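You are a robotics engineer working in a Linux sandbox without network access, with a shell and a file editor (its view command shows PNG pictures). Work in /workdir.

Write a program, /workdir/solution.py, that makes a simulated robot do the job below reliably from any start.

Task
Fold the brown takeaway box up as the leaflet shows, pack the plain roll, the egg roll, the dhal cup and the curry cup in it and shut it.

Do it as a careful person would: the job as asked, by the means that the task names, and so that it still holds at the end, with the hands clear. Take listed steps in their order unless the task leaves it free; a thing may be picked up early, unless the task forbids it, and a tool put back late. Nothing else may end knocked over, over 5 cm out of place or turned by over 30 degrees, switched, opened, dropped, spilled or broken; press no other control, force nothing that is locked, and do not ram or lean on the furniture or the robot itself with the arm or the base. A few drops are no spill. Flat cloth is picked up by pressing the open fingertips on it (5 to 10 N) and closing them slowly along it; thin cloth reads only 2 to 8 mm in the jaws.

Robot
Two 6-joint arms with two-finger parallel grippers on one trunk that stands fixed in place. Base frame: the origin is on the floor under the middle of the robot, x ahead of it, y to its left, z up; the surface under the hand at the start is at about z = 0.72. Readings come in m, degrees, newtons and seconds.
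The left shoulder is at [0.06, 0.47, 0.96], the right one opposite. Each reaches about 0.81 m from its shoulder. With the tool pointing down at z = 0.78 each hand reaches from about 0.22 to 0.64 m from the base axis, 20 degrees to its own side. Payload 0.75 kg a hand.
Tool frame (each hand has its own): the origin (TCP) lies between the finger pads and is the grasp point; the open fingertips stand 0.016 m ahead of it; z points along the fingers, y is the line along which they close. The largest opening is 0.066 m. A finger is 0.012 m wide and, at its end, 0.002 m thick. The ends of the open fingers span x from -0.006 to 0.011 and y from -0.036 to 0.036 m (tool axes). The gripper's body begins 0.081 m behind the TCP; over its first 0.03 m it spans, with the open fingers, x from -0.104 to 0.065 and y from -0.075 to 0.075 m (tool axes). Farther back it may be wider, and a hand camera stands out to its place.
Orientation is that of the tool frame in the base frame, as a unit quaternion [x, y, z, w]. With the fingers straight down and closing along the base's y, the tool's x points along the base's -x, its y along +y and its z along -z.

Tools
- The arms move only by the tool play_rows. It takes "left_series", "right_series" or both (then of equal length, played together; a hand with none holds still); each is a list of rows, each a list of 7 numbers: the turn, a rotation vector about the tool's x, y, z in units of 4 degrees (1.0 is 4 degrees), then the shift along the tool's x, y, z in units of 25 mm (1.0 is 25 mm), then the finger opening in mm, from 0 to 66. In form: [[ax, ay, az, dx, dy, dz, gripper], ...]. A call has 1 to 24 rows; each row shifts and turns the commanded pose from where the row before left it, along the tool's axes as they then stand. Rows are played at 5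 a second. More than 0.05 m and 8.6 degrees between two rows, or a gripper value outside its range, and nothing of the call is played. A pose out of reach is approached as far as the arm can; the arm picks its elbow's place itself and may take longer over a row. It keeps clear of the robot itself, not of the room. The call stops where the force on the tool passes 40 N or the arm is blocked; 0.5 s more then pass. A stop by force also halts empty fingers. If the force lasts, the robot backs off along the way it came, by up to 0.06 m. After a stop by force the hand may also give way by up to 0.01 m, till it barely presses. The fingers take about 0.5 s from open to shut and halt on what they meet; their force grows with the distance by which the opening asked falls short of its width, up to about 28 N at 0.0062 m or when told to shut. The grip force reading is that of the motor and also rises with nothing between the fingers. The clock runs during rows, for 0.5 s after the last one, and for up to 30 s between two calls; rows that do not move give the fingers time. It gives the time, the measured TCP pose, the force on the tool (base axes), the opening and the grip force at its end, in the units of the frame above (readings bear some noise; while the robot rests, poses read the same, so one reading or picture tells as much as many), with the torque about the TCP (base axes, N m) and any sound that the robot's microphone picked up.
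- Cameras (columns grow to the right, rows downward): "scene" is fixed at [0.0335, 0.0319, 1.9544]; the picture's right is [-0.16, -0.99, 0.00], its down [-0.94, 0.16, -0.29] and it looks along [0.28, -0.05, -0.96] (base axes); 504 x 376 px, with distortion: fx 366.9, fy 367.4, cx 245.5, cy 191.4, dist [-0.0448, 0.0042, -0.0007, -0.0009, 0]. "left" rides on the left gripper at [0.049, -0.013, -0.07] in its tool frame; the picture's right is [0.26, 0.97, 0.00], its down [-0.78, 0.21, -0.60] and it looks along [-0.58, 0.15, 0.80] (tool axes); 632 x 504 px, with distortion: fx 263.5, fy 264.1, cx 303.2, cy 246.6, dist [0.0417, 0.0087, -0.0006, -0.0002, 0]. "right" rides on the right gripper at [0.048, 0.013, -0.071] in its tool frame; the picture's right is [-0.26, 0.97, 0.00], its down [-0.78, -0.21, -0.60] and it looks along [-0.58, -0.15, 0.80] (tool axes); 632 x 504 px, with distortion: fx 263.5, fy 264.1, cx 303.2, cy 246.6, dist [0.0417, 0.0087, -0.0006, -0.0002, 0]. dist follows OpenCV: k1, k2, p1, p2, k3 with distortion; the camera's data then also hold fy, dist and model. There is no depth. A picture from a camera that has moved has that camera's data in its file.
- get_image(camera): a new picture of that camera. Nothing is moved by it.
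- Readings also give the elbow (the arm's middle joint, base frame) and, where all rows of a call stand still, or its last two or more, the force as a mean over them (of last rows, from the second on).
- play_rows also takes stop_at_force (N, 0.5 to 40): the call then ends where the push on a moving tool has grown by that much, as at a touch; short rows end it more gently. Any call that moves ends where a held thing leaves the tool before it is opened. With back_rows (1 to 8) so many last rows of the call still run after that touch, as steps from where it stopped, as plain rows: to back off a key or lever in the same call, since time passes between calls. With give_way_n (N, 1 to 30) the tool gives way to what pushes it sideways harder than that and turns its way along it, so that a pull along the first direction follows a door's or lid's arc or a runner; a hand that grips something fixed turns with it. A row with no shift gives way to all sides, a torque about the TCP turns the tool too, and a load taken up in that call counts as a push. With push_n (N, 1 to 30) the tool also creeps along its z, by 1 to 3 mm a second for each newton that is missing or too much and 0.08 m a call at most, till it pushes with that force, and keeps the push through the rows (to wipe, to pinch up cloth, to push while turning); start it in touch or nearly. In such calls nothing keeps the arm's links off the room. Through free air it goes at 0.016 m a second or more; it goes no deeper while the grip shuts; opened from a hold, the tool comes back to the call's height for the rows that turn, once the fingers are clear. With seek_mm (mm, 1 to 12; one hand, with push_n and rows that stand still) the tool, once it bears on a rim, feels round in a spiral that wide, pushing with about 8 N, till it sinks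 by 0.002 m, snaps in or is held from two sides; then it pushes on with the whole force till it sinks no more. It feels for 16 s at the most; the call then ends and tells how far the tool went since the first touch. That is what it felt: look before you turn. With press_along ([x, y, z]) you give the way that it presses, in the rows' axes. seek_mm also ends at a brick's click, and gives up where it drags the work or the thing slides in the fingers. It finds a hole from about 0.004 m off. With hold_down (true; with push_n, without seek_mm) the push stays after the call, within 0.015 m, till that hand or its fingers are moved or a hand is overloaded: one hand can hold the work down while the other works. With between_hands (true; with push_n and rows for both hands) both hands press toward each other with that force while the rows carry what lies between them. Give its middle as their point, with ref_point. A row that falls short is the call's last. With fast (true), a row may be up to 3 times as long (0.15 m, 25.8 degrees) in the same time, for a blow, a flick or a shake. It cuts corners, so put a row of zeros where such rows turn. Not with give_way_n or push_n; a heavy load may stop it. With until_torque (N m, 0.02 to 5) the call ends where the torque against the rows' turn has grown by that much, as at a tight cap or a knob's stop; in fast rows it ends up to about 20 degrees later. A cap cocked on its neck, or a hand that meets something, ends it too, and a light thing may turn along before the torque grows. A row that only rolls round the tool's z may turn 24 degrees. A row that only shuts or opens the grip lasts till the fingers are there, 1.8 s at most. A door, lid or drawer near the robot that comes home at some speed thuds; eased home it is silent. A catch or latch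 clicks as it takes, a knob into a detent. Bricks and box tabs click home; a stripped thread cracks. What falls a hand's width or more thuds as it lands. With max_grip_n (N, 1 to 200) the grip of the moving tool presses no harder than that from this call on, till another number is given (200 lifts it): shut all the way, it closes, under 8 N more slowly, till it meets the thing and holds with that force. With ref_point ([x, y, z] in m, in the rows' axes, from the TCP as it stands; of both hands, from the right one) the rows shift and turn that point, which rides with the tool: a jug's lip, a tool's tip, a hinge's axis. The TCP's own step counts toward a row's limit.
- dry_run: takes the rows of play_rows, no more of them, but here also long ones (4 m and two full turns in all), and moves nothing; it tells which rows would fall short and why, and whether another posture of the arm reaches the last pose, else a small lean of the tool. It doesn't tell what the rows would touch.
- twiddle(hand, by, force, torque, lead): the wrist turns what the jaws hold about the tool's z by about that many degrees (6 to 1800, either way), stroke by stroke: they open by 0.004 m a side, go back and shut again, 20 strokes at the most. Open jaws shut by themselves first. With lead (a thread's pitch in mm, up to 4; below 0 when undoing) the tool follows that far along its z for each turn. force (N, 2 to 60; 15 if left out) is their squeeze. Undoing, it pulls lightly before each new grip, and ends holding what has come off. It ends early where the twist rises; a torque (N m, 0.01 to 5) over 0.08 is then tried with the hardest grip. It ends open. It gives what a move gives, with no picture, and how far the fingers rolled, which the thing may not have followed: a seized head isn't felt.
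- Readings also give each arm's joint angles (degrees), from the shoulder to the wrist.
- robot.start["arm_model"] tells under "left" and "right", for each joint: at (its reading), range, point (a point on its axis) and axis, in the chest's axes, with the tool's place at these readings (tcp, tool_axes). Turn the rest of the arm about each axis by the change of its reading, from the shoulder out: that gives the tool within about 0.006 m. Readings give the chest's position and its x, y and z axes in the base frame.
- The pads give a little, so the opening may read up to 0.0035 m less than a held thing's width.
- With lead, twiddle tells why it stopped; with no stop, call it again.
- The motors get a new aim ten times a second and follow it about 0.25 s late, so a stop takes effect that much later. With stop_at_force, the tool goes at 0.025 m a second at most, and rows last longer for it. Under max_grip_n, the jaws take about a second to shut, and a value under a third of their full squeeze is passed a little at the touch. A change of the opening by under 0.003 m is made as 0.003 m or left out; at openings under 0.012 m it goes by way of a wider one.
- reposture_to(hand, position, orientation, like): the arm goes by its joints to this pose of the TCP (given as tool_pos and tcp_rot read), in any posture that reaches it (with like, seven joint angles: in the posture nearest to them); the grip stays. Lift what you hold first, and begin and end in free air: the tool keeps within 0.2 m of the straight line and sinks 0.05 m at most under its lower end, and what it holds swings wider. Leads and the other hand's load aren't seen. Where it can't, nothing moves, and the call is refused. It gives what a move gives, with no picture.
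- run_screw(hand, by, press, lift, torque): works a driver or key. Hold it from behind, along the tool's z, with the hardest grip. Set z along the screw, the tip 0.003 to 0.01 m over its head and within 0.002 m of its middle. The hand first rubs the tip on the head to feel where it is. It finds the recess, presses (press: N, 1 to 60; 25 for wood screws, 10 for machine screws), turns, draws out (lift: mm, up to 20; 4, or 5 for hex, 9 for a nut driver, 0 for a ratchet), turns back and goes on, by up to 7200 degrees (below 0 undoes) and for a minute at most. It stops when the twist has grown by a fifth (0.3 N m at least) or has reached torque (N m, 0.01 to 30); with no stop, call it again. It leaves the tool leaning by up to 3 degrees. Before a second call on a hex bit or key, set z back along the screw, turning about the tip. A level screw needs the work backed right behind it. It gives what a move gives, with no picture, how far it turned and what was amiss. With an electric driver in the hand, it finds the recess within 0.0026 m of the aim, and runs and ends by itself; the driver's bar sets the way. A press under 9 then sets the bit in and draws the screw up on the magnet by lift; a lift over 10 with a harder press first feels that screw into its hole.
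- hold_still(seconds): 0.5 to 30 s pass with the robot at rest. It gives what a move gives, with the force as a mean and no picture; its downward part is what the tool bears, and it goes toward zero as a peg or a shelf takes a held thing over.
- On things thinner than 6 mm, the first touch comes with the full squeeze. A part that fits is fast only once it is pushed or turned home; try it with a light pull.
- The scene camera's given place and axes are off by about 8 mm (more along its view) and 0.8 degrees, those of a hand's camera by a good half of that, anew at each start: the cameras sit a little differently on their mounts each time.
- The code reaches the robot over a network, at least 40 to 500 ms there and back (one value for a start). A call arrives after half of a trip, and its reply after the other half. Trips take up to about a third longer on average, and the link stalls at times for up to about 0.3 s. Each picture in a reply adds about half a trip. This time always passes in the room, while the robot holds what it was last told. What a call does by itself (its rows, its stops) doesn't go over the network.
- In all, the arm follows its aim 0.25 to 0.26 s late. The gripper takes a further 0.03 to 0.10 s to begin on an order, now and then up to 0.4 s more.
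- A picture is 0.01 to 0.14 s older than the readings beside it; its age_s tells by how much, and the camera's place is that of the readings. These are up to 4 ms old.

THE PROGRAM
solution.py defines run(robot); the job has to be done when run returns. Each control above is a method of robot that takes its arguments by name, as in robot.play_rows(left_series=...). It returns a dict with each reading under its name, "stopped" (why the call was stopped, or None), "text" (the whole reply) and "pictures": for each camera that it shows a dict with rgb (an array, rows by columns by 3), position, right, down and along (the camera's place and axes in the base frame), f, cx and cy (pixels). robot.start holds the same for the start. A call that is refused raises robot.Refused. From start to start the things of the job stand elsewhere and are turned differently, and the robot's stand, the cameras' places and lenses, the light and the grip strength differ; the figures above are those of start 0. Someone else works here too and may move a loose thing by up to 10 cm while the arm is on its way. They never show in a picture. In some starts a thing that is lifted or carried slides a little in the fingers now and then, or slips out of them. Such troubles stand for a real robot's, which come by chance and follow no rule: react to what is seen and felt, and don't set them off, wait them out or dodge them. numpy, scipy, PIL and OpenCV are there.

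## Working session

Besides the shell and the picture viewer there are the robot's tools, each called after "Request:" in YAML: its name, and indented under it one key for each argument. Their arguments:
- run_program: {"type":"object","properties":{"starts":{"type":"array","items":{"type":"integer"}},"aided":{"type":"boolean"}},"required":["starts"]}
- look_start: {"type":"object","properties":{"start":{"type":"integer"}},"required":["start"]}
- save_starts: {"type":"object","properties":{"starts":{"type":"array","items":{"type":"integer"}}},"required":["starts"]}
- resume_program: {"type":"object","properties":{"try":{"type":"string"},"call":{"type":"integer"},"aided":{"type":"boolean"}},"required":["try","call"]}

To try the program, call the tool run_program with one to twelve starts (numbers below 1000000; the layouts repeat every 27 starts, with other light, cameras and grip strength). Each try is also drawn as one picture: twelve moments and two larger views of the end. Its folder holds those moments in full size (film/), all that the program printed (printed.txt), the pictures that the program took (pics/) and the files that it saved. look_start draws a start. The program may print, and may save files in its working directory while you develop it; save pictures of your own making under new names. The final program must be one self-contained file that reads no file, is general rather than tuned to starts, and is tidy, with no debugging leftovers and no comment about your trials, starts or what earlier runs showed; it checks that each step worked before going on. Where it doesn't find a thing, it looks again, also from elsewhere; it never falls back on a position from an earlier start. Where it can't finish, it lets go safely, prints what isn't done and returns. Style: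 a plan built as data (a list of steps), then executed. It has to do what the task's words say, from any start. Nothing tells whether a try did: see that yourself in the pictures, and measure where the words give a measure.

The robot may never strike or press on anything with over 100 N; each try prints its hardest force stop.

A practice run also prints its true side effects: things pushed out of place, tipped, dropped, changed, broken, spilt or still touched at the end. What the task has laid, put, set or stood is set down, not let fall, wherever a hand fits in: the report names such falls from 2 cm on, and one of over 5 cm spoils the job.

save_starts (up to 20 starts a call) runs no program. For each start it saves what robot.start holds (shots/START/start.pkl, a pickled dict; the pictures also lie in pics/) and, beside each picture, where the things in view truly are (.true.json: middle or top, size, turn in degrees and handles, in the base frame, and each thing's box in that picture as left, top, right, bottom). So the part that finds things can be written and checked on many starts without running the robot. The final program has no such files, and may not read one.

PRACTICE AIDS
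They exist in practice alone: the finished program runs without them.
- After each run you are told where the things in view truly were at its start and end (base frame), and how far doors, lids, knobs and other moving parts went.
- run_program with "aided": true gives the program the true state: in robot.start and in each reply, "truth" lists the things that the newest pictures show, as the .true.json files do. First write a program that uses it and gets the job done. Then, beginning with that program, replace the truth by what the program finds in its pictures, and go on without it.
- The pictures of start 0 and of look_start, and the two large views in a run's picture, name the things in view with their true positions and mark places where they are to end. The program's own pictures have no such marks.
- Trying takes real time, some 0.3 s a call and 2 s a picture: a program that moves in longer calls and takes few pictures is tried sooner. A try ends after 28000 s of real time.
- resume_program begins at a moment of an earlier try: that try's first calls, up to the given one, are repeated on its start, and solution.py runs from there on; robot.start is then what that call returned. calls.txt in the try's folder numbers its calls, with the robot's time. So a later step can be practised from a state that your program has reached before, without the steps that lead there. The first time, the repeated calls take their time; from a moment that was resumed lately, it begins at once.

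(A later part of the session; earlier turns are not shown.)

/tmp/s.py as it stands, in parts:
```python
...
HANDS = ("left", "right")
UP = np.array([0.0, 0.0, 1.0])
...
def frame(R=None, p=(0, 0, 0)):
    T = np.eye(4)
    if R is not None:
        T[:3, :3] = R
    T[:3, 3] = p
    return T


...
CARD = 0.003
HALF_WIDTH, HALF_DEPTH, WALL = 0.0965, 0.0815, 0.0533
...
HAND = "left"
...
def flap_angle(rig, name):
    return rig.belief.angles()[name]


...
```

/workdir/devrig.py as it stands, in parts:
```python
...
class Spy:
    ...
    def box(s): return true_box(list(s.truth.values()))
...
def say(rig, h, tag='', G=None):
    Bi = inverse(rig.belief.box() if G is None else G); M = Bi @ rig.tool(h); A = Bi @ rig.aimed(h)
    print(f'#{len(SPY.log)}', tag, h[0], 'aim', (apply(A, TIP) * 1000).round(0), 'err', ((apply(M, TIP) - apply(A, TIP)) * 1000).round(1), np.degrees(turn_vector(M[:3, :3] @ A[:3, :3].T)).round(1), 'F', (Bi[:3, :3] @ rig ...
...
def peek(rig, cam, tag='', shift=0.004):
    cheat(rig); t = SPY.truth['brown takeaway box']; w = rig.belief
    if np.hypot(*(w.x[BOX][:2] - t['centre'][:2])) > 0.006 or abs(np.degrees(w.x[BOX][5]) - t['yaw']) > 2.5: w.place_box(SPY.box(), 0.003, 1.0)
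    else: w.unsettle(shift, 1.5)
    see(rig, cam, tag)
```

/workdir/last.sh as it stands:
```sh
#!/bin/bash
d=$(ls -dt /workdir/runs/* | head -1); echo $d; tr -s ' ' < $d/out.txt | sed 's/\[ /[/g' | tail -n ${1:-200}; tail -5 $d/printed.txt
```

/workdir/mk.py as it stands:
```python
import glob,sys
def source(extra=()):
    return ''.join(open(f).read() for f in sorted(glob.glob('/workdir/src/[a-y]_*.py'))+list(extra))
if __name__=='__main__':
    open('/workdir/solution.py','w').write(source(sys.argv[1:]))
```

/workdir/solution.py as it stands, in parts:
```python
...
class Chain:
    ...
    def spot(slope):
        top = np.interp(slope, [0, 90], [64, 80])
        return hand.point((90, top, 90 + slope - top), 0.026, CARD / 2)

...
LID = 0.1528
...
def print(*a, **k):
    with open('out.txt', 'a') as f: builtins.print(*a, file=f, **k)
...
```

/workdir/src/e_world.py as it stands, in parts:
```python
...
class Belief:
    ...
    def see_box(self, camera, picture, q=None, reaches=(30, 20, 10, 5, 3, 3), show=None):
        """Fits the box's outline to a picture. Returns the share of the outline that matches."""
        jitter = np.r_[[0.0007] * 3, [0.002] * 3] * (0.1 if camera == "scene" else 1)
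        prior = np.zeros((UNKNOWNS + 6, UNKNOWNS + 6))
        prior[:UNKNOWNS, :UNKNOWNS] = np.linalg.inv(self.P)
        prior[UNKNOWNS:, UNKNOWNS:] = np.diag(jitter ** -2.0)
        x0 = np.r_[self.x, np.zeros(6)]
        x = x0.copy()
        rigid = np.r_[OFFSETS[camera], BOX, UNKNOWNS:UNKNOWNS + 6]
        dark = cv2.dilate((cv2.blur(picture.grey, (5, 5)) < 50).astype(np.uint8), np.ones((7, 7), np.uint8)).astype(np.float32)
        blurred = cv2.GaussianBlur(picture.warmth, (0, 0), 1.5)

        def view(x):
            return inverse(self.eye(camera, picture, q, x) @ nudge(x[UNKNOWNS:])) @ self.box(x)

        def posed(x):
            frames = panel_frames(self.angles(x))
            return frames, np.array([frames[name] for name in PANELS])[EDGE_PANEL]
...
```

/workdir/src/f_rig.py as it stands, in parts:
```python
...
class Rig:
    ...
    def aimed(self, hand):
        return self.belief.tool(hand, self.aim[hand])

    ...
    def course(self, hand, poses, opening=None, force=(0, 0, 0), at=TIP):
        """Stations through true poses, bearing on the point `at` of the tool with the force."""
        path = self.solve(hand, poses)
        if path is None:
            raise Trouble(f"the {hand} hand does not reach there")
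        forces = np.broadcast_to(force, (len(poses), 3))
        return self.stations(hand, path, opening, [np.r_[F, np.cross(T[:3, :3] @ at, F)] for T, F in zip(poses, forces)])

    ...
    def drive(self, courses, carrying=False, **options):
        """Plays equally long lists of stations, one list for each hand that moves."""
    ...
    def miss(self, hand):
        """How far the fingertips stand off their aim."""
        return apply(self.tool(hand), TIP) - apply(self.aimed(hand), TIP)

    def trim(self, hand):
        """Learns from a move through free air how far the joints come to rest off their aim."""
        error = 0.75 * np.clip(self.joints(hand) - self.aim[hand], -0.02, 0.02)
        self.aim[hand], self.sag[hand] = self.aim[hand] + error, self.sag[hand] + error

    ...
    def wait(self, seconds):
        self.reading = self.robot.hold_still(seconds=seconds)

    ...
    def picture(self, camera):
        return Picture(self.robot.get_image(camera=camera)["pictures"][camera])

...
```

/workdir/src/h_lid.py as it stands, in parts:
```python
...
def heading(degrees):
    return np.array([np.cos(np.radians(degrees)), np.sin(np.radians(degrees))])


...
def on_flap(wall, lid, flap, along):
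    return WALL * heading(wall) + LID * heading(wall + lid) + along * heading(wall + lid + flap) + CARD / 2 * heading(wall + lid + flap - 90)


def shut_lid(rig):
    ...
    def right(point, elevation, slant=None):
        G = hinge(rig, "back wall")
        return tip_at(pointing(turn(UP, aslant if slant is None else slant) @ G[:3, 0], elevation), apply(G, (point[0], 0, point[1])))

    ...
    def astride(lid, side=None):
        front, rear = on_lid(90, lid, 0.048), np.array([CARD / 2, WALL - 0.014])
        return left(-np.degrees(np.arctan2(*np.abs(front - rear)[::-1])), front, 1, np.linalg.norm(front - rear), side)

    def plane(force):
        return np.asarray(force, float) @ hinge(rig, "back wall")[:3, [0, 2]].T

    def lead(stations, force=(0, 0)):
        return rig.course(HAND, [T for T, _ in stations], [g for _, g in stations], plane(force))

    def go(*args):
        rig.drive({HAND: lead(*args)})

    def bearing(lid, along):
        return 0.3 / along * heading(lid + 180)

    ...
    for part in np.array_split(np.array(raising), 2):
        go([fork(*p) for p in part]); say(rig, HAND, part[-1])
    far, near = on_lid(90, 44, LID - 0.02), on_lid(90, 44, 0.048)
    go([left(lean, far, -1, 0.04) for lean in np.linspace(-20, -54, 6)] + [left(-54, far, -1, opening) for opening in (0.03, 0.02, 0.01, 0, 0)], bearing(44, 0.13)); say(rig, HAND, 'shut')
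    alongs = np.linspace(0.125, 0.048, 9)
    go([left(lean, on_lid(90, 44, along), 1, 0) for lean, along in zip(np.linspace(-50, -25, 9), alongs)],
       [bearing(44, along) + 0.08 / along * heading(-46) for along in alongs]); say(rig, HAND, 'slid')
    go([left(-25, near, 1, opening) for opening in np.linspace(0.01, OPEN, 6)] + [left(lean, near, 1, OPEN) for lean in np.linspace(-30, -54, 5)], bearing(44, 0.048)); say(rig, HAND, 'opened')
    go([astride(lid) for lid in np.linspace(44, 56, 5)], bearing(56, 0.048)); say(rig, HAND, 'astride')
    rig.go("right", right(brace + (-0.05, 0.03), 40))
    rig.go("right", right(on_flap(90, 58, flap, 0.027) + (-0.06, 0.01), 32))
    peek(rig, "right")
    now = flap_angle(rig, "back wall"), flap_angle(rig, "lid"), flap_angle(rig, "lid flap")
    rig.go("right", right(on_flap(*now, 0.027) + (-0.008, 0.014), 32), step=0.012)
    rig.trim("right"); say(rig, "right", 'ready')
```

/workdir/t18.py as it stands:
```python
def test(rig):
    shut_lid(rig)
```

View /workdir/v/a.png

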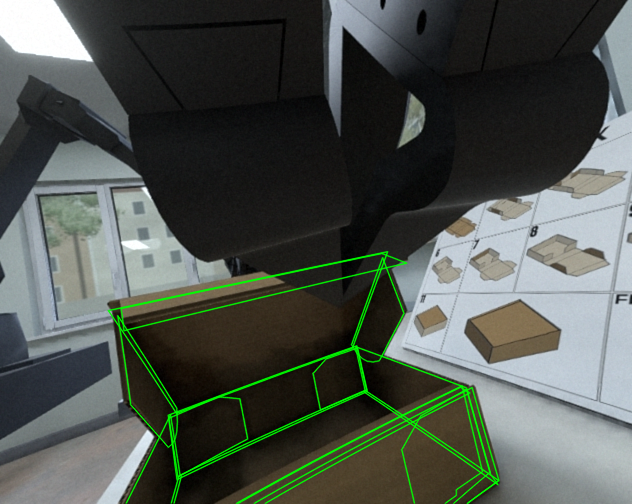

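```bash
cd /workdir; python3 - <<'E'
s=open('/workdir/src/e_world.py').read()
s=s.replace("dark = cv2.dilate((cv2.blur(picture.grey, (5, 5)) < 50).astype(np.uint8)","dark = cv2.dilate(((cv2.blur(picture.grey, (5, 5)) < 50) & (cv2.blur(picture.warmth, (5, 5)) < 0.13)).astype(np.uint8)")
open('/workdir/src/e_world.py','w').write(s)
s=open('/workdir/src/h_lid.py').read()
a=s.index("    go([astride(lid) for lid in np.linspace(44, 56")
s=s[:a]+'''    go([astride(lid) for lid in np.linspace(44, 61, 6)], np.linspace(bearing(44, 0.048), (-1, -7.5), 6)); say(rig, HAND, 'astride')
    rig.go("right", right(brace + (-0.05, 0.03), 40)); say(rig, HAND, 'unbraced')
    rig.go("right", right(on_flap(90, 61, flap, 0.027) + (-0.08, 0.01), 45))
    peek(rig, "right")
    now = flap_angle(rig, "back wall"), flap_angle(rig, "lid"), flap_angle(rig, "lid flap")
    touch = on_flap(*now, 0.027) + 0.004 * heading(sum(now) - 90)
    rig.go("right", right(touch + (-0.03, 0.02), 32))
    rig.go("right", right(touch + (0.003, 0.008), 32), step=0.012)
    rig.trim("right"); say(rig, "right", 'ready')
    sag = dict(rig.sag)
    inside = -HALF_DEPTH - 0.0685

    def tuck(points, shares):
        shares = np.array(shares, float)
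        push = np.outer(13 * shares, heading(-22))
        rig.drive({"right": rig.course("right", [right(point, 32) for point in points], 0, plane(push)),
                   HAND: lead([astride(61)] * len(points), np.outer(1 - shares, (-1, -7.5)) - push * (0.9, 0))})
        say(rig, "right", shares[-1]); say(rig, HAND)

    def insist(point, share):
        for _ in range(2):
            for hand in HANDS:
                rig.trim(hand)
            tuck([point] * 2, [share] * 2)

    top = np.array([inside, 0.086])
    half = (touch + top) / 2 - (0.002, 0)
    tuck(np.linspace(touch, half, 5), np.linspace(0, 0.65, 5))
    tuck(np.linspace(half, top, 5), np.linspace(0.7, 1, 5))
    insist(top, 1)
    tuck(np.linspace(top, (inside, 0.06), 6), [1] * 6)
    insist((inside, 0.06), 1)
    rig.drive({"right": rig.course("right", [right((inside, 0.06), 32)] * 4, 0, plane(13 * heading(-22))),
               HAND: lead([astride(lid) for lid in np.linspace(66, 80, 4)], np.linspace((-11, 0), (-11, -6), 4))}); say(rig, HAND, 'follow')
    rig.sag = sag
    rig.drive({"right": rig.course("right", [right((inside - off, 0.06 + off / 2), 32) for off in (0.002, 0.005, 0.009, 0.015, 0.03)], 0, plane(np.outer([10, 6, 3, 0, 0], heading(-22)))),
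               HAND: lead([astride(80)] * 5, np.c_[[-9, -5, -2, 0, 0], [-7] * 5])}); say(rig, HAND, 'off')
    go([astride(lid) for lid in np.linspace(82, 93, 6)], (0, -11)); say(rig, HAND, 'down')
    rig.wait(5)
    rig.go(HAND, rig.aimed(HAND) @ frame(p=-UP * 0.02), step=0.005); say(rig, HAND, 'up')
    rig.go(HAND, rig.aimed(HAND) @ frame(p=-UP * 0.08)); say(rig, HAND, 'up')
    rig.wait(25); say(rig, HAND, 'later')
    peek(rig, "right")
'''
s=s.replace("np.array([CARD / 2, WALL - 0.014])","np.array([CARD / 2 + 0.001, WALL - 0.014])")
open('/workdir/src/h_lid.py','w').write(s)
E
python3 mk.py devrig.py r_state.py dbg.py t18.py; python3 fake.py
```

```text
Traceback (most recent call last):
  File "solution.py", line 1220, in run
    try: test(rig)
         ~~~~^^^^^
  File "solution.py", line 1266, in test
    shut_lid(rig)
    ~~~~~~~~^^^^^
  File "solution.py", line 1119, in shut_lid
    rig.go("right", right(touch + (-0.03, 0.02), 32))
    ~~~~~~^^^^^^^^^^^^^^^^^^^^^^^^^^^^^^^^^^^^^^^^^^^
  File "solution.py", line 620, in go
    self.play(hand, line(self.aimed(hand), T, step, degrees), opening, **options)
    ~~~~~~~~~^^^^^^^^^^^^^^^^^^^^^^^^^^^^^^^^^^^^^^^^^^^^^^^^^^^^^^^^^^^^^^^^^^^^
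  File "solution.py", line 605, in play
    self.drive({hand: self.course(hand, poses, opening, force, at)}, **options)
                      ~~~~~~~~~~~^^^^^^^^^^^^^^^^^^^^^^^^^^^^^^^^^
  File "solution.py", line 561, in course
    raise Trouble(f"the {hand} hand does not reach there")
Trouble: the right hand does not reach there
```

Request:
resume_program:
  try: "runs/057_start17"
  call: 336
  aided: true

```text
start 17: the program ran to its end; ended at 788 s after 33 calls; force stops 0; side effects: order box lid is still touched; picture: runs/066_start17/film.png
truly, at the start (base frame, m): brown takeaway box middle [0.417, 0.207, 0.721], turned -3.0 degrees; plain roll middle [0.489, -0.044, 0.733], turned -88.0 degrees; brown takeaway box inside top [0.417, 0.209, 0.723], turned -3.0 degrees; egg roll middle [0.553, -0.154, 0.733], turned -91.0 degrees; dhal cup middle [0.33, -0.102, 0.734], turned 67.0 degrees; curry cup middle [0.422, -0.109, 0.734], turned -92.0 degrees; brown takeaway box front wall middle [0.413, 0.099, 0.721], turned to -0.0 degrees (shut 90.0, open 0.0); brown takeaway box wall top middle [0.411, 0.069, 0.721], turned to -0.0 degrees (shut 90.0, open 0.0); brown takeaway box left side middle [0.294, 0.213, 0.721], turned to -0.0 degrees (shut 90.0, open 0.0); brown takeaway box left front ear middle [0.29, 0.105, 0.721], turned to -0.0 degrees (shut 90.0, open 0.0); brown takeaway box inner wall middle [0.41, 0.04, 0.721], turned to -0.0 degrees (shut 90.0, open 0.0); brown takeaway box back wall middle [0.422, 0.316, 0.721], turned to -0.0 degrees (shut 90.0, open 0.0); brown takeaway box right side middle [0.54, 0.202, 0.721], turned to 0.0 degrees (shut 90.0, open 0.0); brown takeaway box right front ear middle [0.536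, 0.095, 0.721], turned to -0.0 degrees (shut 90.0, open 0.0); brown takeaway box left back ear middle [0.299, 0.32, 0.721], turned to 0.0 degrees (shut 90.0, open 0.0); brown takeaway box right back ear middle [0.545, 0.31, 0.721], turned to 0.0 degrees (shut 90.0, open 0.0)
truly, at the end (base frame, m): brown takeaway box middle [0.458, 0.119, 0.721], turned 0.0 degrees; plain roll middle [0.489, -0.044, 0.733], turned -88.0 degrees; brown takeaway box inside top [0.458, 0.121, 0.723], turned 0.0 degrees; egg roll middle [0.553, -0.154, 0.733], turned -91.0 degrees; dhal cup middle [0.33, -0.102, 0.734], turned 67.0 degrees; curry cup middle [0.422, -0.109, 0.734], turned -92.0 degrees; brown takeaway box wall top middle [0.458, 0.04, 0.775], turned to 78.5 degrees (shut 90.0, open 0.0); brown takeaway box lid middle [0.458, 0.213, 0.838], turned to 52.3 degrees (shut 90.0, open 0.0); brown takeaway box inner wall middle [0.458, 0.044, 0.75], turned to 100.6 degrees (shut 90.0, open 0.0); brown takeaway box front wall middle [0.458, 0.037, 0.748], turned to 89.6 degrees (shut 90.0, open 0.0); brown takeaway box lid flap middle [0.458, 0.191, 0.933], turned to -6.7 degrees (shut 90.0, open 0.0); brown takeaway box left lid wing middle [0.368, 0.193, 0.836], turned to 94.5 degrees (shut 90.0, open 0.0); brown takeaway box right lid wing middle [0.549, 0.193, 0.836], turned to 93.7 degrees (shut 90.0, open 0.0); brown takeaway box right side middle [0.555, 0.119, 0.748], turned to 89.4 degrees (shut 90.0, open 0.0); brown takeaway box left side middle [0.361, 0.119, 0.748], turned to 89.2 degrees (shut 90.0, open 0.0); brown takeaway box back wall middle [0.458, 0.217, 0.743], turned to 52.3 degrees (shut 90.0, open 0.0)
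truly, parts that move: brown takeaway box front wall turns from 90 (shut) to 0 (open) degrees: -0 at the start, -0 to 89.6 on the way, 89.6 at the end; brown takeaway box wall top turns from 90 (shut) to 0 (open) degrees: -0 at the start, -0 to 78.5 on the way, 78.5 at the end; brown takeaway box left side turns from 90 (shut) to 0 (open) degrees: -0 at the start, -0 to 89.2 on the way, 89.2 at the end; brown takeaway box left front ear turns from 90 (shut) to 0 (open) degrees: -0 at the start, -0 to -0 on the way, -0 at the end; brown takeaway box inner wall turns from 90 (shut) to 0 (open) degrees: -0 at the start, -0 to 100.9 on the way, 100.6 at the end; brown takeaway box back wall turns from 90 (shut) to 0 (open) degrees: -0 at the start, -0 to 90.5 on the way, 52.3 at the end; brown takeaway box right side turns from 90 (shut) to 0 (open) degrees: 0 at the start, 0 to 89.4 on the way, 89.4 at the end; brown takeaway box right front ear turns from 90 (shut) to 0 (open) degrees: -0 at the start, -0 to -0 on the way, -0 at the end
```

```bash
cd /workdir; ./last.sh 30
```

```text
/workdir/runs/066_start17
#344 [90. 0.] l aim [-0. 73. 203.] err [1.5 0. 5. ] [0.1 -0.9 0.1] F [1. 0. -3.] w 39.1 0.5 BW=83 lid=7 box=452,147,3,t3
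#345 [90. 44.] l aim [-0. -29. 155.] err [2.2 0.9 2.6] [-0. -0.3 0.2] F [-5. 5. 1.] w 39.1 0.2 BW=90 lid=43 box=453,145,3
#346 shut l aim [-0. -10. 150.] err [-1.8 -2.7 2.5] [0.1 -0.2 -0.6] F [1. -1. 3.] w 0.0 25.1 box=451,145,3
#347 slid l aim [-0. 49. 89.] err [-3.1 -4.6 0.9] [-0.2 -0.2 -0.4] F [-4. 4. 4.] w 0.0 25.6 lid=48 RBE=90 box=451,145,3
#348 opened l aim [-0. 69. 62.] err [-3. -4.4 0.2] [0.5 -0.3 -0.9] F [1. 0. 4.] w 66.0 0.9 lid=46 box=451,145,3
#349 astride l aim [0. 62. 59.] err [-1. 1. -0.2] [0.5 -0.3 -0.8] F [-1. 2. -1.] w 58.2 0.9 lid=59 box=453,144,2
#350 unbraced l aim [0. 62. 59.] err [-0.4 1. 0.2] [0.8 -0.5 -0.8] F [-1. 3. -1.] w 58.2 1.0 box=453,144,2
#352 look right m 1.00 [0.4529 0.1472] 2.7 RFE=85(93) LFE=89(94) LBE=84(90) | TRUE LBE=90 box=453,144,2
#354 ready r aim [-3. -74. 132.] err [-1. 0.2 -0.3] [-0. -0. 0.1] F [-6. -6. 2.] w 0.0 25.7 box=453,143,2
#355 0.65 r aim [0. -75. 106.] err [-5.6 5.8 -0. ] [0.2 0.2 0.6] F [-5. -10. 6.] w 0.0 25.4 lid=66 LF=85 box=452,145,1
#355 l aim [-0. 62. 59.] err [-2.3 -2.7 1.1] [0.1 -0.2 -0.5] F [2. 4. -5.] w 58.7 2.4 box=452,145,1
#356 1.0 r aim [-0. -69. 86.] err [-25.4 19.4 -3.7] [0.1 0.3 3.1] F [-3. -6. 3.] w 0.0 25.9 BW=85 lid=59 LF=120 box=449,133,0
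#356 l aim [-0. 62. 59.] err [-4.9 -9.9 6.8] [-1.1 0.2 -0.6] F [0. 3. -3.] w 58.0 0.3 box=449,133,0
#357 1.0 r aim [-0. -69. 86.] err [-20.7 14.9 -5.3] [-0.1 0.6 2.3] F [4. 4. -6.] w 0.0 25.9 LF=110 box=453,129,-1
#357 l aim [-0. 62. 59.] err [0.4 -11.7 8. ] [-1.1 -0.6 -0.4] F [-6. 4. 6.] w 58.2 1.5 box=453,129,-1
#358 1.0 r aim [-0. -69. 86.] err [-11.7 7.5 -3.3] [-0.3 0.1 1.3] F [6. 5. -6.] w 0.0 25.9 BW=82 LF=97 box=455,130,0
#358 l aim [0. 62. 59.] err [1.6 -6.7 5. ] [-0.7 -0.2 -0.1] F [-0. 2. 8.] w 58.4 1.6 box=455,130,0
#359 1.0 r aim [0. -69. 60.] err [-8.7 8.1 3.4] [0.1 -0.1 0.9] F [-5. -6. 4.] w 0.0 26.0 lid=61 LF=72 box=456,130,0
#359 l aim [0. 62. 59.] err [0.8 -4.8 1.2] [-0.4 0. 0.3] F [2. -1. 4.] w 58.2 0.6 box=456,130,0
#360 1.0 r aim [0. -69. 60.] err [-4.5 5.5 2.5] [0.2 -0.2 0.6] F [-1. -1. 2.] w 0.0 25.4 LF=62 box=456,130,0
#360 l aim [-0. 62. 59.] err [-1.5 -2.1 -0.4] [-0.1 0.1 -0.5] F [4. -1. 0.] w 58.0 0.7 box=456,130,0
#361 1.0 r aim [0. -69. 60.] err [-1.2 0.3 -1.1] [-0. 0.1 0.3] F [-1. 0. 1.] w 0.0 26.6 lid=59 box=456,130,0
#361 l aim [0. 62. 59.] err [-2. -1.5 0. ] [0.1 -0. -0.5] F [6. -2. -4.] w 58.0 0.8 box=456,130,0
#362 follow l aim [0. 59. 51.] err [4.3 -3.5 11.4] [-1.1 -1.2 0.7] F [-8. 8. 17.] w 55.4 1.9 BW=90 lid=57 box=461,128,0
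#363 off l aim [0. 59. 51.] err [4.3 -4.6 7.8] [0. -1.5 -0.8] F [-1. -0. 5.] w 55.2 1.1 BW=86 lid=67 LF=47 box=458,122,-3
#364 down l aim [-0. 59. 46.] err [6.6 -3.6 15.2] [-1. -1.2 0.3] F [-9. 8. 25.] w 53.1 1.0 lid=72 LF=32 box=462,122,-2
#366 up l aim [0. 64. 65.] err [1.7 0.1 3.2] [0.1 -0.5 0.2] F [5. -3. -2.] w 52.9 0.0 BW=84 LLW=94 lid=64 LF=-7 box=459,127,-1
#367 up l aim [0. 84. 143.] err [-0.5 -0.2 2.5] [0.1 -0.5 -0.1] F [-0. -1. -3.] w 52.9 0.0 BW=53 lid=53 box=458,119,0
#368 later l aim [0. 84. 143.] err [2.7 -0.3 8.9] [-0.3 -1.1 0.1] F [1. -2. -2.] w 52.9 0.2 box=458,119,0
#369 look right m 0.83 [0.4581 0.1194] 0.0 RFE=85(93) LFE=89(94) LBE=84(89) | TRUE box=458,119,0
```

```bash
cd /workdir
python3 - <<'E'
s=open('/workdir/src/h_lid.py').read()
a=s.index("    touch = on_flap(*now")
s=s[:a]+'''    touch = on_flap(*now, 0.03) + 0.003 * heading(sum(now) - 90)
    rig.go("right", right(touch + (-0.03, 0.02), 32))
    rig.go("right", right(touch + (0.003, 0.008), 32), step=0.012)
    rig.trim("right"); say(rig, "right", 'ready')
    sag = dict(rig.sag)

    def tuck(*ends, count=5):
        lids, flaps, pushes = np.linspace(ends[0], ends[-1], count).T
        points = [on_flap(90, lid, angle, 0.03) + 0.0026 * heading(lid + angle) for lid, angle in zip(lids, flaps)]
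        push = np.outer(pushes, heading(-10))
        rig.drive({"right": rig.course("right", [right(point, 32) for point in points], 0, plane(push)),
                   HAND: lead([astride(lid) for lid in lids], (-1, -7) - push * (0.9, 0))})
        say(rig, "right", ends[-1]); say(rig, HAND)

    def insist(station):
        for _ in range(3):
            if max(abs(rig.miss(hand) @ rig.belief.box()[:3, 1]) for hand in HANDS) < 0.002:
                break
            for hand in HANDS:
                rig.trim(hand)
            tuck(station, count=2)

    tuck((now[1], now[2], 0), (63, 82, 4))
    tuck((64, 87, 4.5), (68, 104, 5.5))
    insist((68, 104, 5.5))
    tuck((69.5, 104, 5.5), (77, 105, 5.5), count=6)
    rig.sag = sag
    last = on_flap(90, 77, 105, 0.03) + (-0.0026, 0)
    rig.drive({"right": rig.course("right", [right(last + (-off, off / 2), 32) for off in (0.002, 0.005, 0.009, 0.015, 0.03)], 0, plane(np.outer([5, 3, 1, 0, 0], heading(-10)))),
               HAND: lead([astride(lid) for lid in (78, 79, 80, 80, 80)], np.c_[[-5, -3, -1, 0, 0], [-8] * 5])}); say(rig, HAND, 'off')
    go([astride(lid) for lid in np.linspace(82, 93, 6)], (0, -11)); say(rig, HAND, 'down')
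    rig.wait(5)
    rig.go(HAND, rig.aimed(HAND) @ frame(p=-UP * 0.02), step=0.005); say(rig, HAND, 'up')
    rig.go(HAND, rig.aimed(HAND) @ frame(p=-UP * 0.08)); say(rig, HAND, 'up')
    rig.wait(25); say(rig, HAND, 'later')
    peek(rig, "right")
'''
open('/workdir/src/h_lid.py','w').write(s)
E
python3 mk.py devrig.py r_state.py dbg.py t18.py
```

```text
(no output)
```

Request:
resume_program:
  try: "runs/057_start17"
  call: 336
  aided: true

```text
start 17: the program ran to its end; ended at 783 s after 28 calls; force stops 0; side effects: none; picture: runs/067_start17/film.png
truly, at the start (base frame, m): brown takeaway box middle [0.417, 0.207, 0.721], turned -3.0 degrees; plain roll middle [0.489, -0.044, 0.733], turned -88.0 degrees; brown takeaway box inside top [0.417, 0.209, 0.723], turned -3.0 degrees; egg roll middle [0.553, -0.154, 0.733], turned -91.0 degrees; dhal cup middle [0.33, -0.102, 0.734], turned 67.0 degrees; curry cup middle [0.422, -0.109, 0.734], turned -92.0 degrees; brown takeaway box front wall middle [0.413, 0.099, 0.721], turned to -0.0 degrees (shut 90.0, open 0.0); brown takeaway box wall top middle [0.411, 0.069, 0.721], turned to -0.0 degrees (shut 90.0, open 0.0); brown takeaway box left side middle [0.294, 0.213, 0.721], turned to -0.0 degrees (shut 90.0, open 0.0); brown takeaway box left front ear middle [0.29, 0.105, 0.721], turned to -0.0 degrees (shut 90.0, open 0.0); brown takeaway box inner wall middle [0.41, 0.04, 0.721], turned to -0.0 degrees (shut 90.0, open 0.0); brown takeaway box back wall middle [0.422, 0.316, 0.721], turned to -0.0 degrees (shut 90.0, open 0.0); brown takeaway box right side middle [0.54, 0.202, 0.721], turned to 0.0 degrees (shut 90.0, open 0.0); brown takeaway box right front ear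 middle [0.536, 0.095, 0.721], turned to -0.0 degrees (shut 90.0, open 0.0); brown takeaway box left back ear middle [0.299, 0.32, 0.721], turned to 0.0 degrees (shut 90.0, open 0.0); brown takeaway box right back ear middle [0.545, 0.31, 0.721], turned to 0.0 degrees (shut 90.0, open 0.0)
truly, at the end (base frame, m): brown takeaway box middle [0.456, 0.148, 0.722], turned 3.0 degrees; plain roll middle [0.489, -0.044, 0.733], turned -88.0 degrees; egg roll middle [0.553, -0.154, 0.733], turned -91.0 degrees; dhal cup middle [0.33, -0.102, 0.734], turned 67.0 degrees; curry cup middle [0.422, -0.109, 0.734], turned -92.0 degrees; brown takeaway box wall top middle [0.46, 0.07, 0.775], turned to 78.4 degrees (shut 90.0, open 0.0); brown takeaway box front wall middle [0.46, 0.067, 0.748], turned to 89.6 degrees (shut 90.0, open 0.0); brown takeaway box inner wall middle [0.46, 0.074, 0.75], turned to 100.7 degrees (shut 90.0, open 0.0); brown takeaway box lid flap middle [0.46, 0.078, 0.746], turned to 85.2 degrees (shut 90.0, open 0.0); brown takeaway box lid middle [0.456, 0.155, 0.771], turned to 94.6 degrees (shut 90.0, open 0.0); brown takeaway box back wall middle [0.452, 0.231, 0.748], turned to 87.9 degrees (shut 90.0, open 0.0); brown takeaway box left lid wing middle [0.366, 0.148, 0.751], turned to 95.1 degrees (shut 90.0, open 0.0); brown takeaway box left side middle [0.36, 0.143, 0.748], turned to 89.7 degrees (shut 90.0, open 0.0); brown takeaway box right side middle [0.553, 0.153, 0.748], turned to 89.7 degrees (shut 90.0, open 0.0); leaflet middle [0.77, 0.097, 0.841], turned -92.0 degrees; folded orange t-shirt middle [0.526, -0.369, 0.729], turned -91.0 degrees
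truly, parts that move: brown takeaway box front wall turns from 90 (shut) to 0 (open) degrees: -0 at the start, -0 to 89.6 on the way, 89.6 at the end; brown takeaway box wall top turns from 90 (shut) to 0 (open) degrees: -0 at the start, -0 to 78.4 on the way, 78.4 at the end; brown takeaway box left side turns from 90 (shut) to 0 (open) degrees: -0 at the start, -0 to 89.7 on the way, 89.7 at the end; brown takeaway box left front ear turns from 90 (shut) to 0 (open) degrees: -0 at the start, -0 to -0 on the way, -0 at the end; brown takeaway box inner wall turns from 90 (shut) to 0 (open) degrees: -0 at the start, -0 to 100.9 on the way, 100.7 at the end; brown takeaway box back wall turns from 90 (shut) to 0 (open) degrees: -0 at the start, -0 to 90.5 on the way, 87.9 at the end; brown takeaway box right side turns from 90 (shut) to 0 (open) degrees: 0 at the start, 0 to 89.7 on the way, 89.7 at the end; brown takeaway box right front ear turns from 90 (shut) to 0 (open) degrees: -0 at the start, -0 to -0 on the way, -0 at the end
```

```bash
cd /workdir; ./last.sh 24
```

```text
/workdir/runs/067_start17
#340 look right m 0.67 [0.454 0.1436] 3.3 RFE=85(93) LFE=89(94) | TRUE box=452,147,4
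#341 brace r aim [0. -89. 35.] err [-3.4 2. -0.2] [-0. 0.1 0.3] F [-6. -6. 3.] w 0.0 26.1 box=452,147,4
#343 ready l aim [0. 232. 126.] err [0.7 -1.2 2.2] [0. -0.4 -0.3] F [1. 1. 2.] w 66.0 0.0 box=452,147,4
#344 [90. 0.] l aim [0. 73. 203.] err [1.4 0.5 3.8] [0. -0.6 0.1] F [-0. 1. -4.] w 39.1 0.1 BW=83 lid=7 box=452,148,3,t3
#345 [90. 44.] l aim [0. -29. 155.] err [2. 1.6 1.3] [0.4 -0.5 -0.2] F [-5. 5. 1.] w 39.1 0.5 BW=90 lid=43 box=452,146,3
#346 shut l aim [-0. -10. 150.] err [-1.1 -2.1 2.4] [0.1 -0.2 -0.5] F [1. -2. 3.] w 0.0 25.8 box=451,146,3
#347 slid l aim [-0. 49. 89.] err [-2.7 -5.9 1. ] [-0.2 -0.1 -0.6] F [-5. 4. 4.] w 0.0 25.9 lid=49 RBE=90 box=451,146,3
#348 opened l aim [0. 69. 62.] err [-3.5 -4.9 0.7] [0.5 -0.4 -1.2] F [0. 1. 4.] w 66.0 0.1 lid=46 box=452,144,3
#349 astride l aim [-0. 62. 59.] err [-1. 0.8 -0.4] [0.6 -0.4 -0.6] F [-1. 1. -1.] w 58.2 1.4 lid=60 box=453,144,2
#350 unbraced l aim [-0. 62. 59.] err [-0.8 1.1 -0.5] [1. -0.7 -0.8] F [-1. 3. -1.] w 58.2 0.9 box=453,144,2
#352 look right m 0.91 [0.4533 0.1468] 3.2 RFE=85(93) LFE=89(94) LBE=84(90) | TRUE LBE=90 box=453,144,2
#354 ready r aim [-4. -77. 128.] err [-1.2 0.2 -0.3] [-0. -0. 0.1] F [-6. -6. 3.] w 0.0 25.7 box=454,143,2
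#355 (63, 82, 4) r aim [-0. -75. 100.] err [-1.7 2.9 1.3] [0.3 0.1 0.2] F [-4. -7. 5.] w 0.0 25.5 lid=65 LF=78 box=455,148,3
#355 l aim [-0. 62. 58.] err [-2.9 -1. -1.8] [0.5 -0. -0.7] F [-2. 4. -3.] w 58.2 1.0 box=455,148,3
#356 (68, 104, 5.5) r aim [0. -68. 81.] err [2.5 0. -0.2] [0.2 0.2 -0.4] F [-4. -9. 4.] w 0.0 26.0 BW=86 lid=75 LF=95 box=457,148,3
#356 l aim [0. 61. 56.] err [-1. 2. -2.5] [0.4 -0.1 0.1] F [-1. 6. -3.] w 58.4 1.6 box=457,148,3
#357 (77, 105, 5.5) r aim [0. -70. 58.] err [1.1 3.2 1.5] [0.3 0.1 0.3] F [-6. -9. 5.] w 0.0 25.9 lid=81 LF=110 box=458,147,3
#357 l aim [0. 60. 52.] err [0.6 0.6 -0.8] [0.1 -0.2 0.3] F [-2. 7. -1.] w 55.9 2.4 box=458,147,3
#358 off l aim [0. 59. 51.] err [1.3 0.7 1.6] [0.6 -0.6 -0.7] F [-4. 3. 3.] w 55.7 0.7 LF=93 box=458,146,3
#359 down l aim [-0. 59. 46.] err [-1.4 1.4 0.5] [0.4 -0. -0.3] F [-6. 4. 12.] w 52.9 0.4 BW=90 lid=92 LF=88 box=456,150,3
#361 up l aim [-0. 64. 65.] err [1.4 -0.7 2.3] [0.1 -0.5 -0. ] F [5. -4. -3.] w 52.9 0.2 BW=88 lid=95 LF=85 box=456,148,3
#362 up l aim [-0. 84. 143.] err [0.2 -1.2 3.3] [0.1 -0.6 -0.1] F [0. -1. -4.] w 52.9 0.0 box=456,148,3
#363 later l aim [-0. 84. 143.] err [3.2 -0.8 8.4] [-0.1 -1.1 0.1] F [1. -2. -2.] w 52.9 0.0 box=456,148,3
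#364 look right m 0.89 [0.4535 0.1492] 2.3 RFE=85(93) LFE=89(94) | TRUE box=456,148,3
```

```bash
cd /workdir
python3 - <<'E'
import pickle,glob
for r in ('029','042','043','056'):
    log=pickle.load(open(glob.glob(f'/workdir/runs/{r}*')[0]+'/log.pkl','rb'))
    print(r,[k+1 for k,e in enumerate(log) if e['kind']=='pic'])
E
```

```text
029 [26, 33, 40, 42, 49, 56, 63, 70]
042 [135, 137, 143, 144, 146, 152, 153, 156, 162, 163, 166, 172, 174, 182, 185]
043 [173, 175, 186]
056 [277, 284, 291, 293, 300, 307, 314, 321, 328, 335, 342]
```

```bash
cd /workdir && ls && wc -l src/*.py
```

```text
an1.pkl
an1.py
an2.py
an3.py
an4.py
an5.py
an6.py
bot0.py
bot1.py
dbg.py
dev.py
devrig.py
fake.py
fitfinger.py
flap0.py
last.sh
lib0.py
mk.py
montage.py
mounts.pkl
ov.py
pics
pics.py
r_state.py
res.py
runs
shots
solution.py
src
start0
t1.py
t10.py
t11.py
t12.py
t13.py
t14.py
t15.py
t16.py
t17.py
t18.py
t19.py
t2.py
t3.py
t4.py
t5.py
t6.py
t7.py
t8.py
t9.py
trk0.py
v
  120 src/a_base.py
   66 src/b_kin.py
   55 src/c_blank.py
   96 src/d_track.py
  140 src/e_world.py
  208 src/f_rig.py
  331 src/g_folds.py
  137 src/h_lid.py
 1153 total
```

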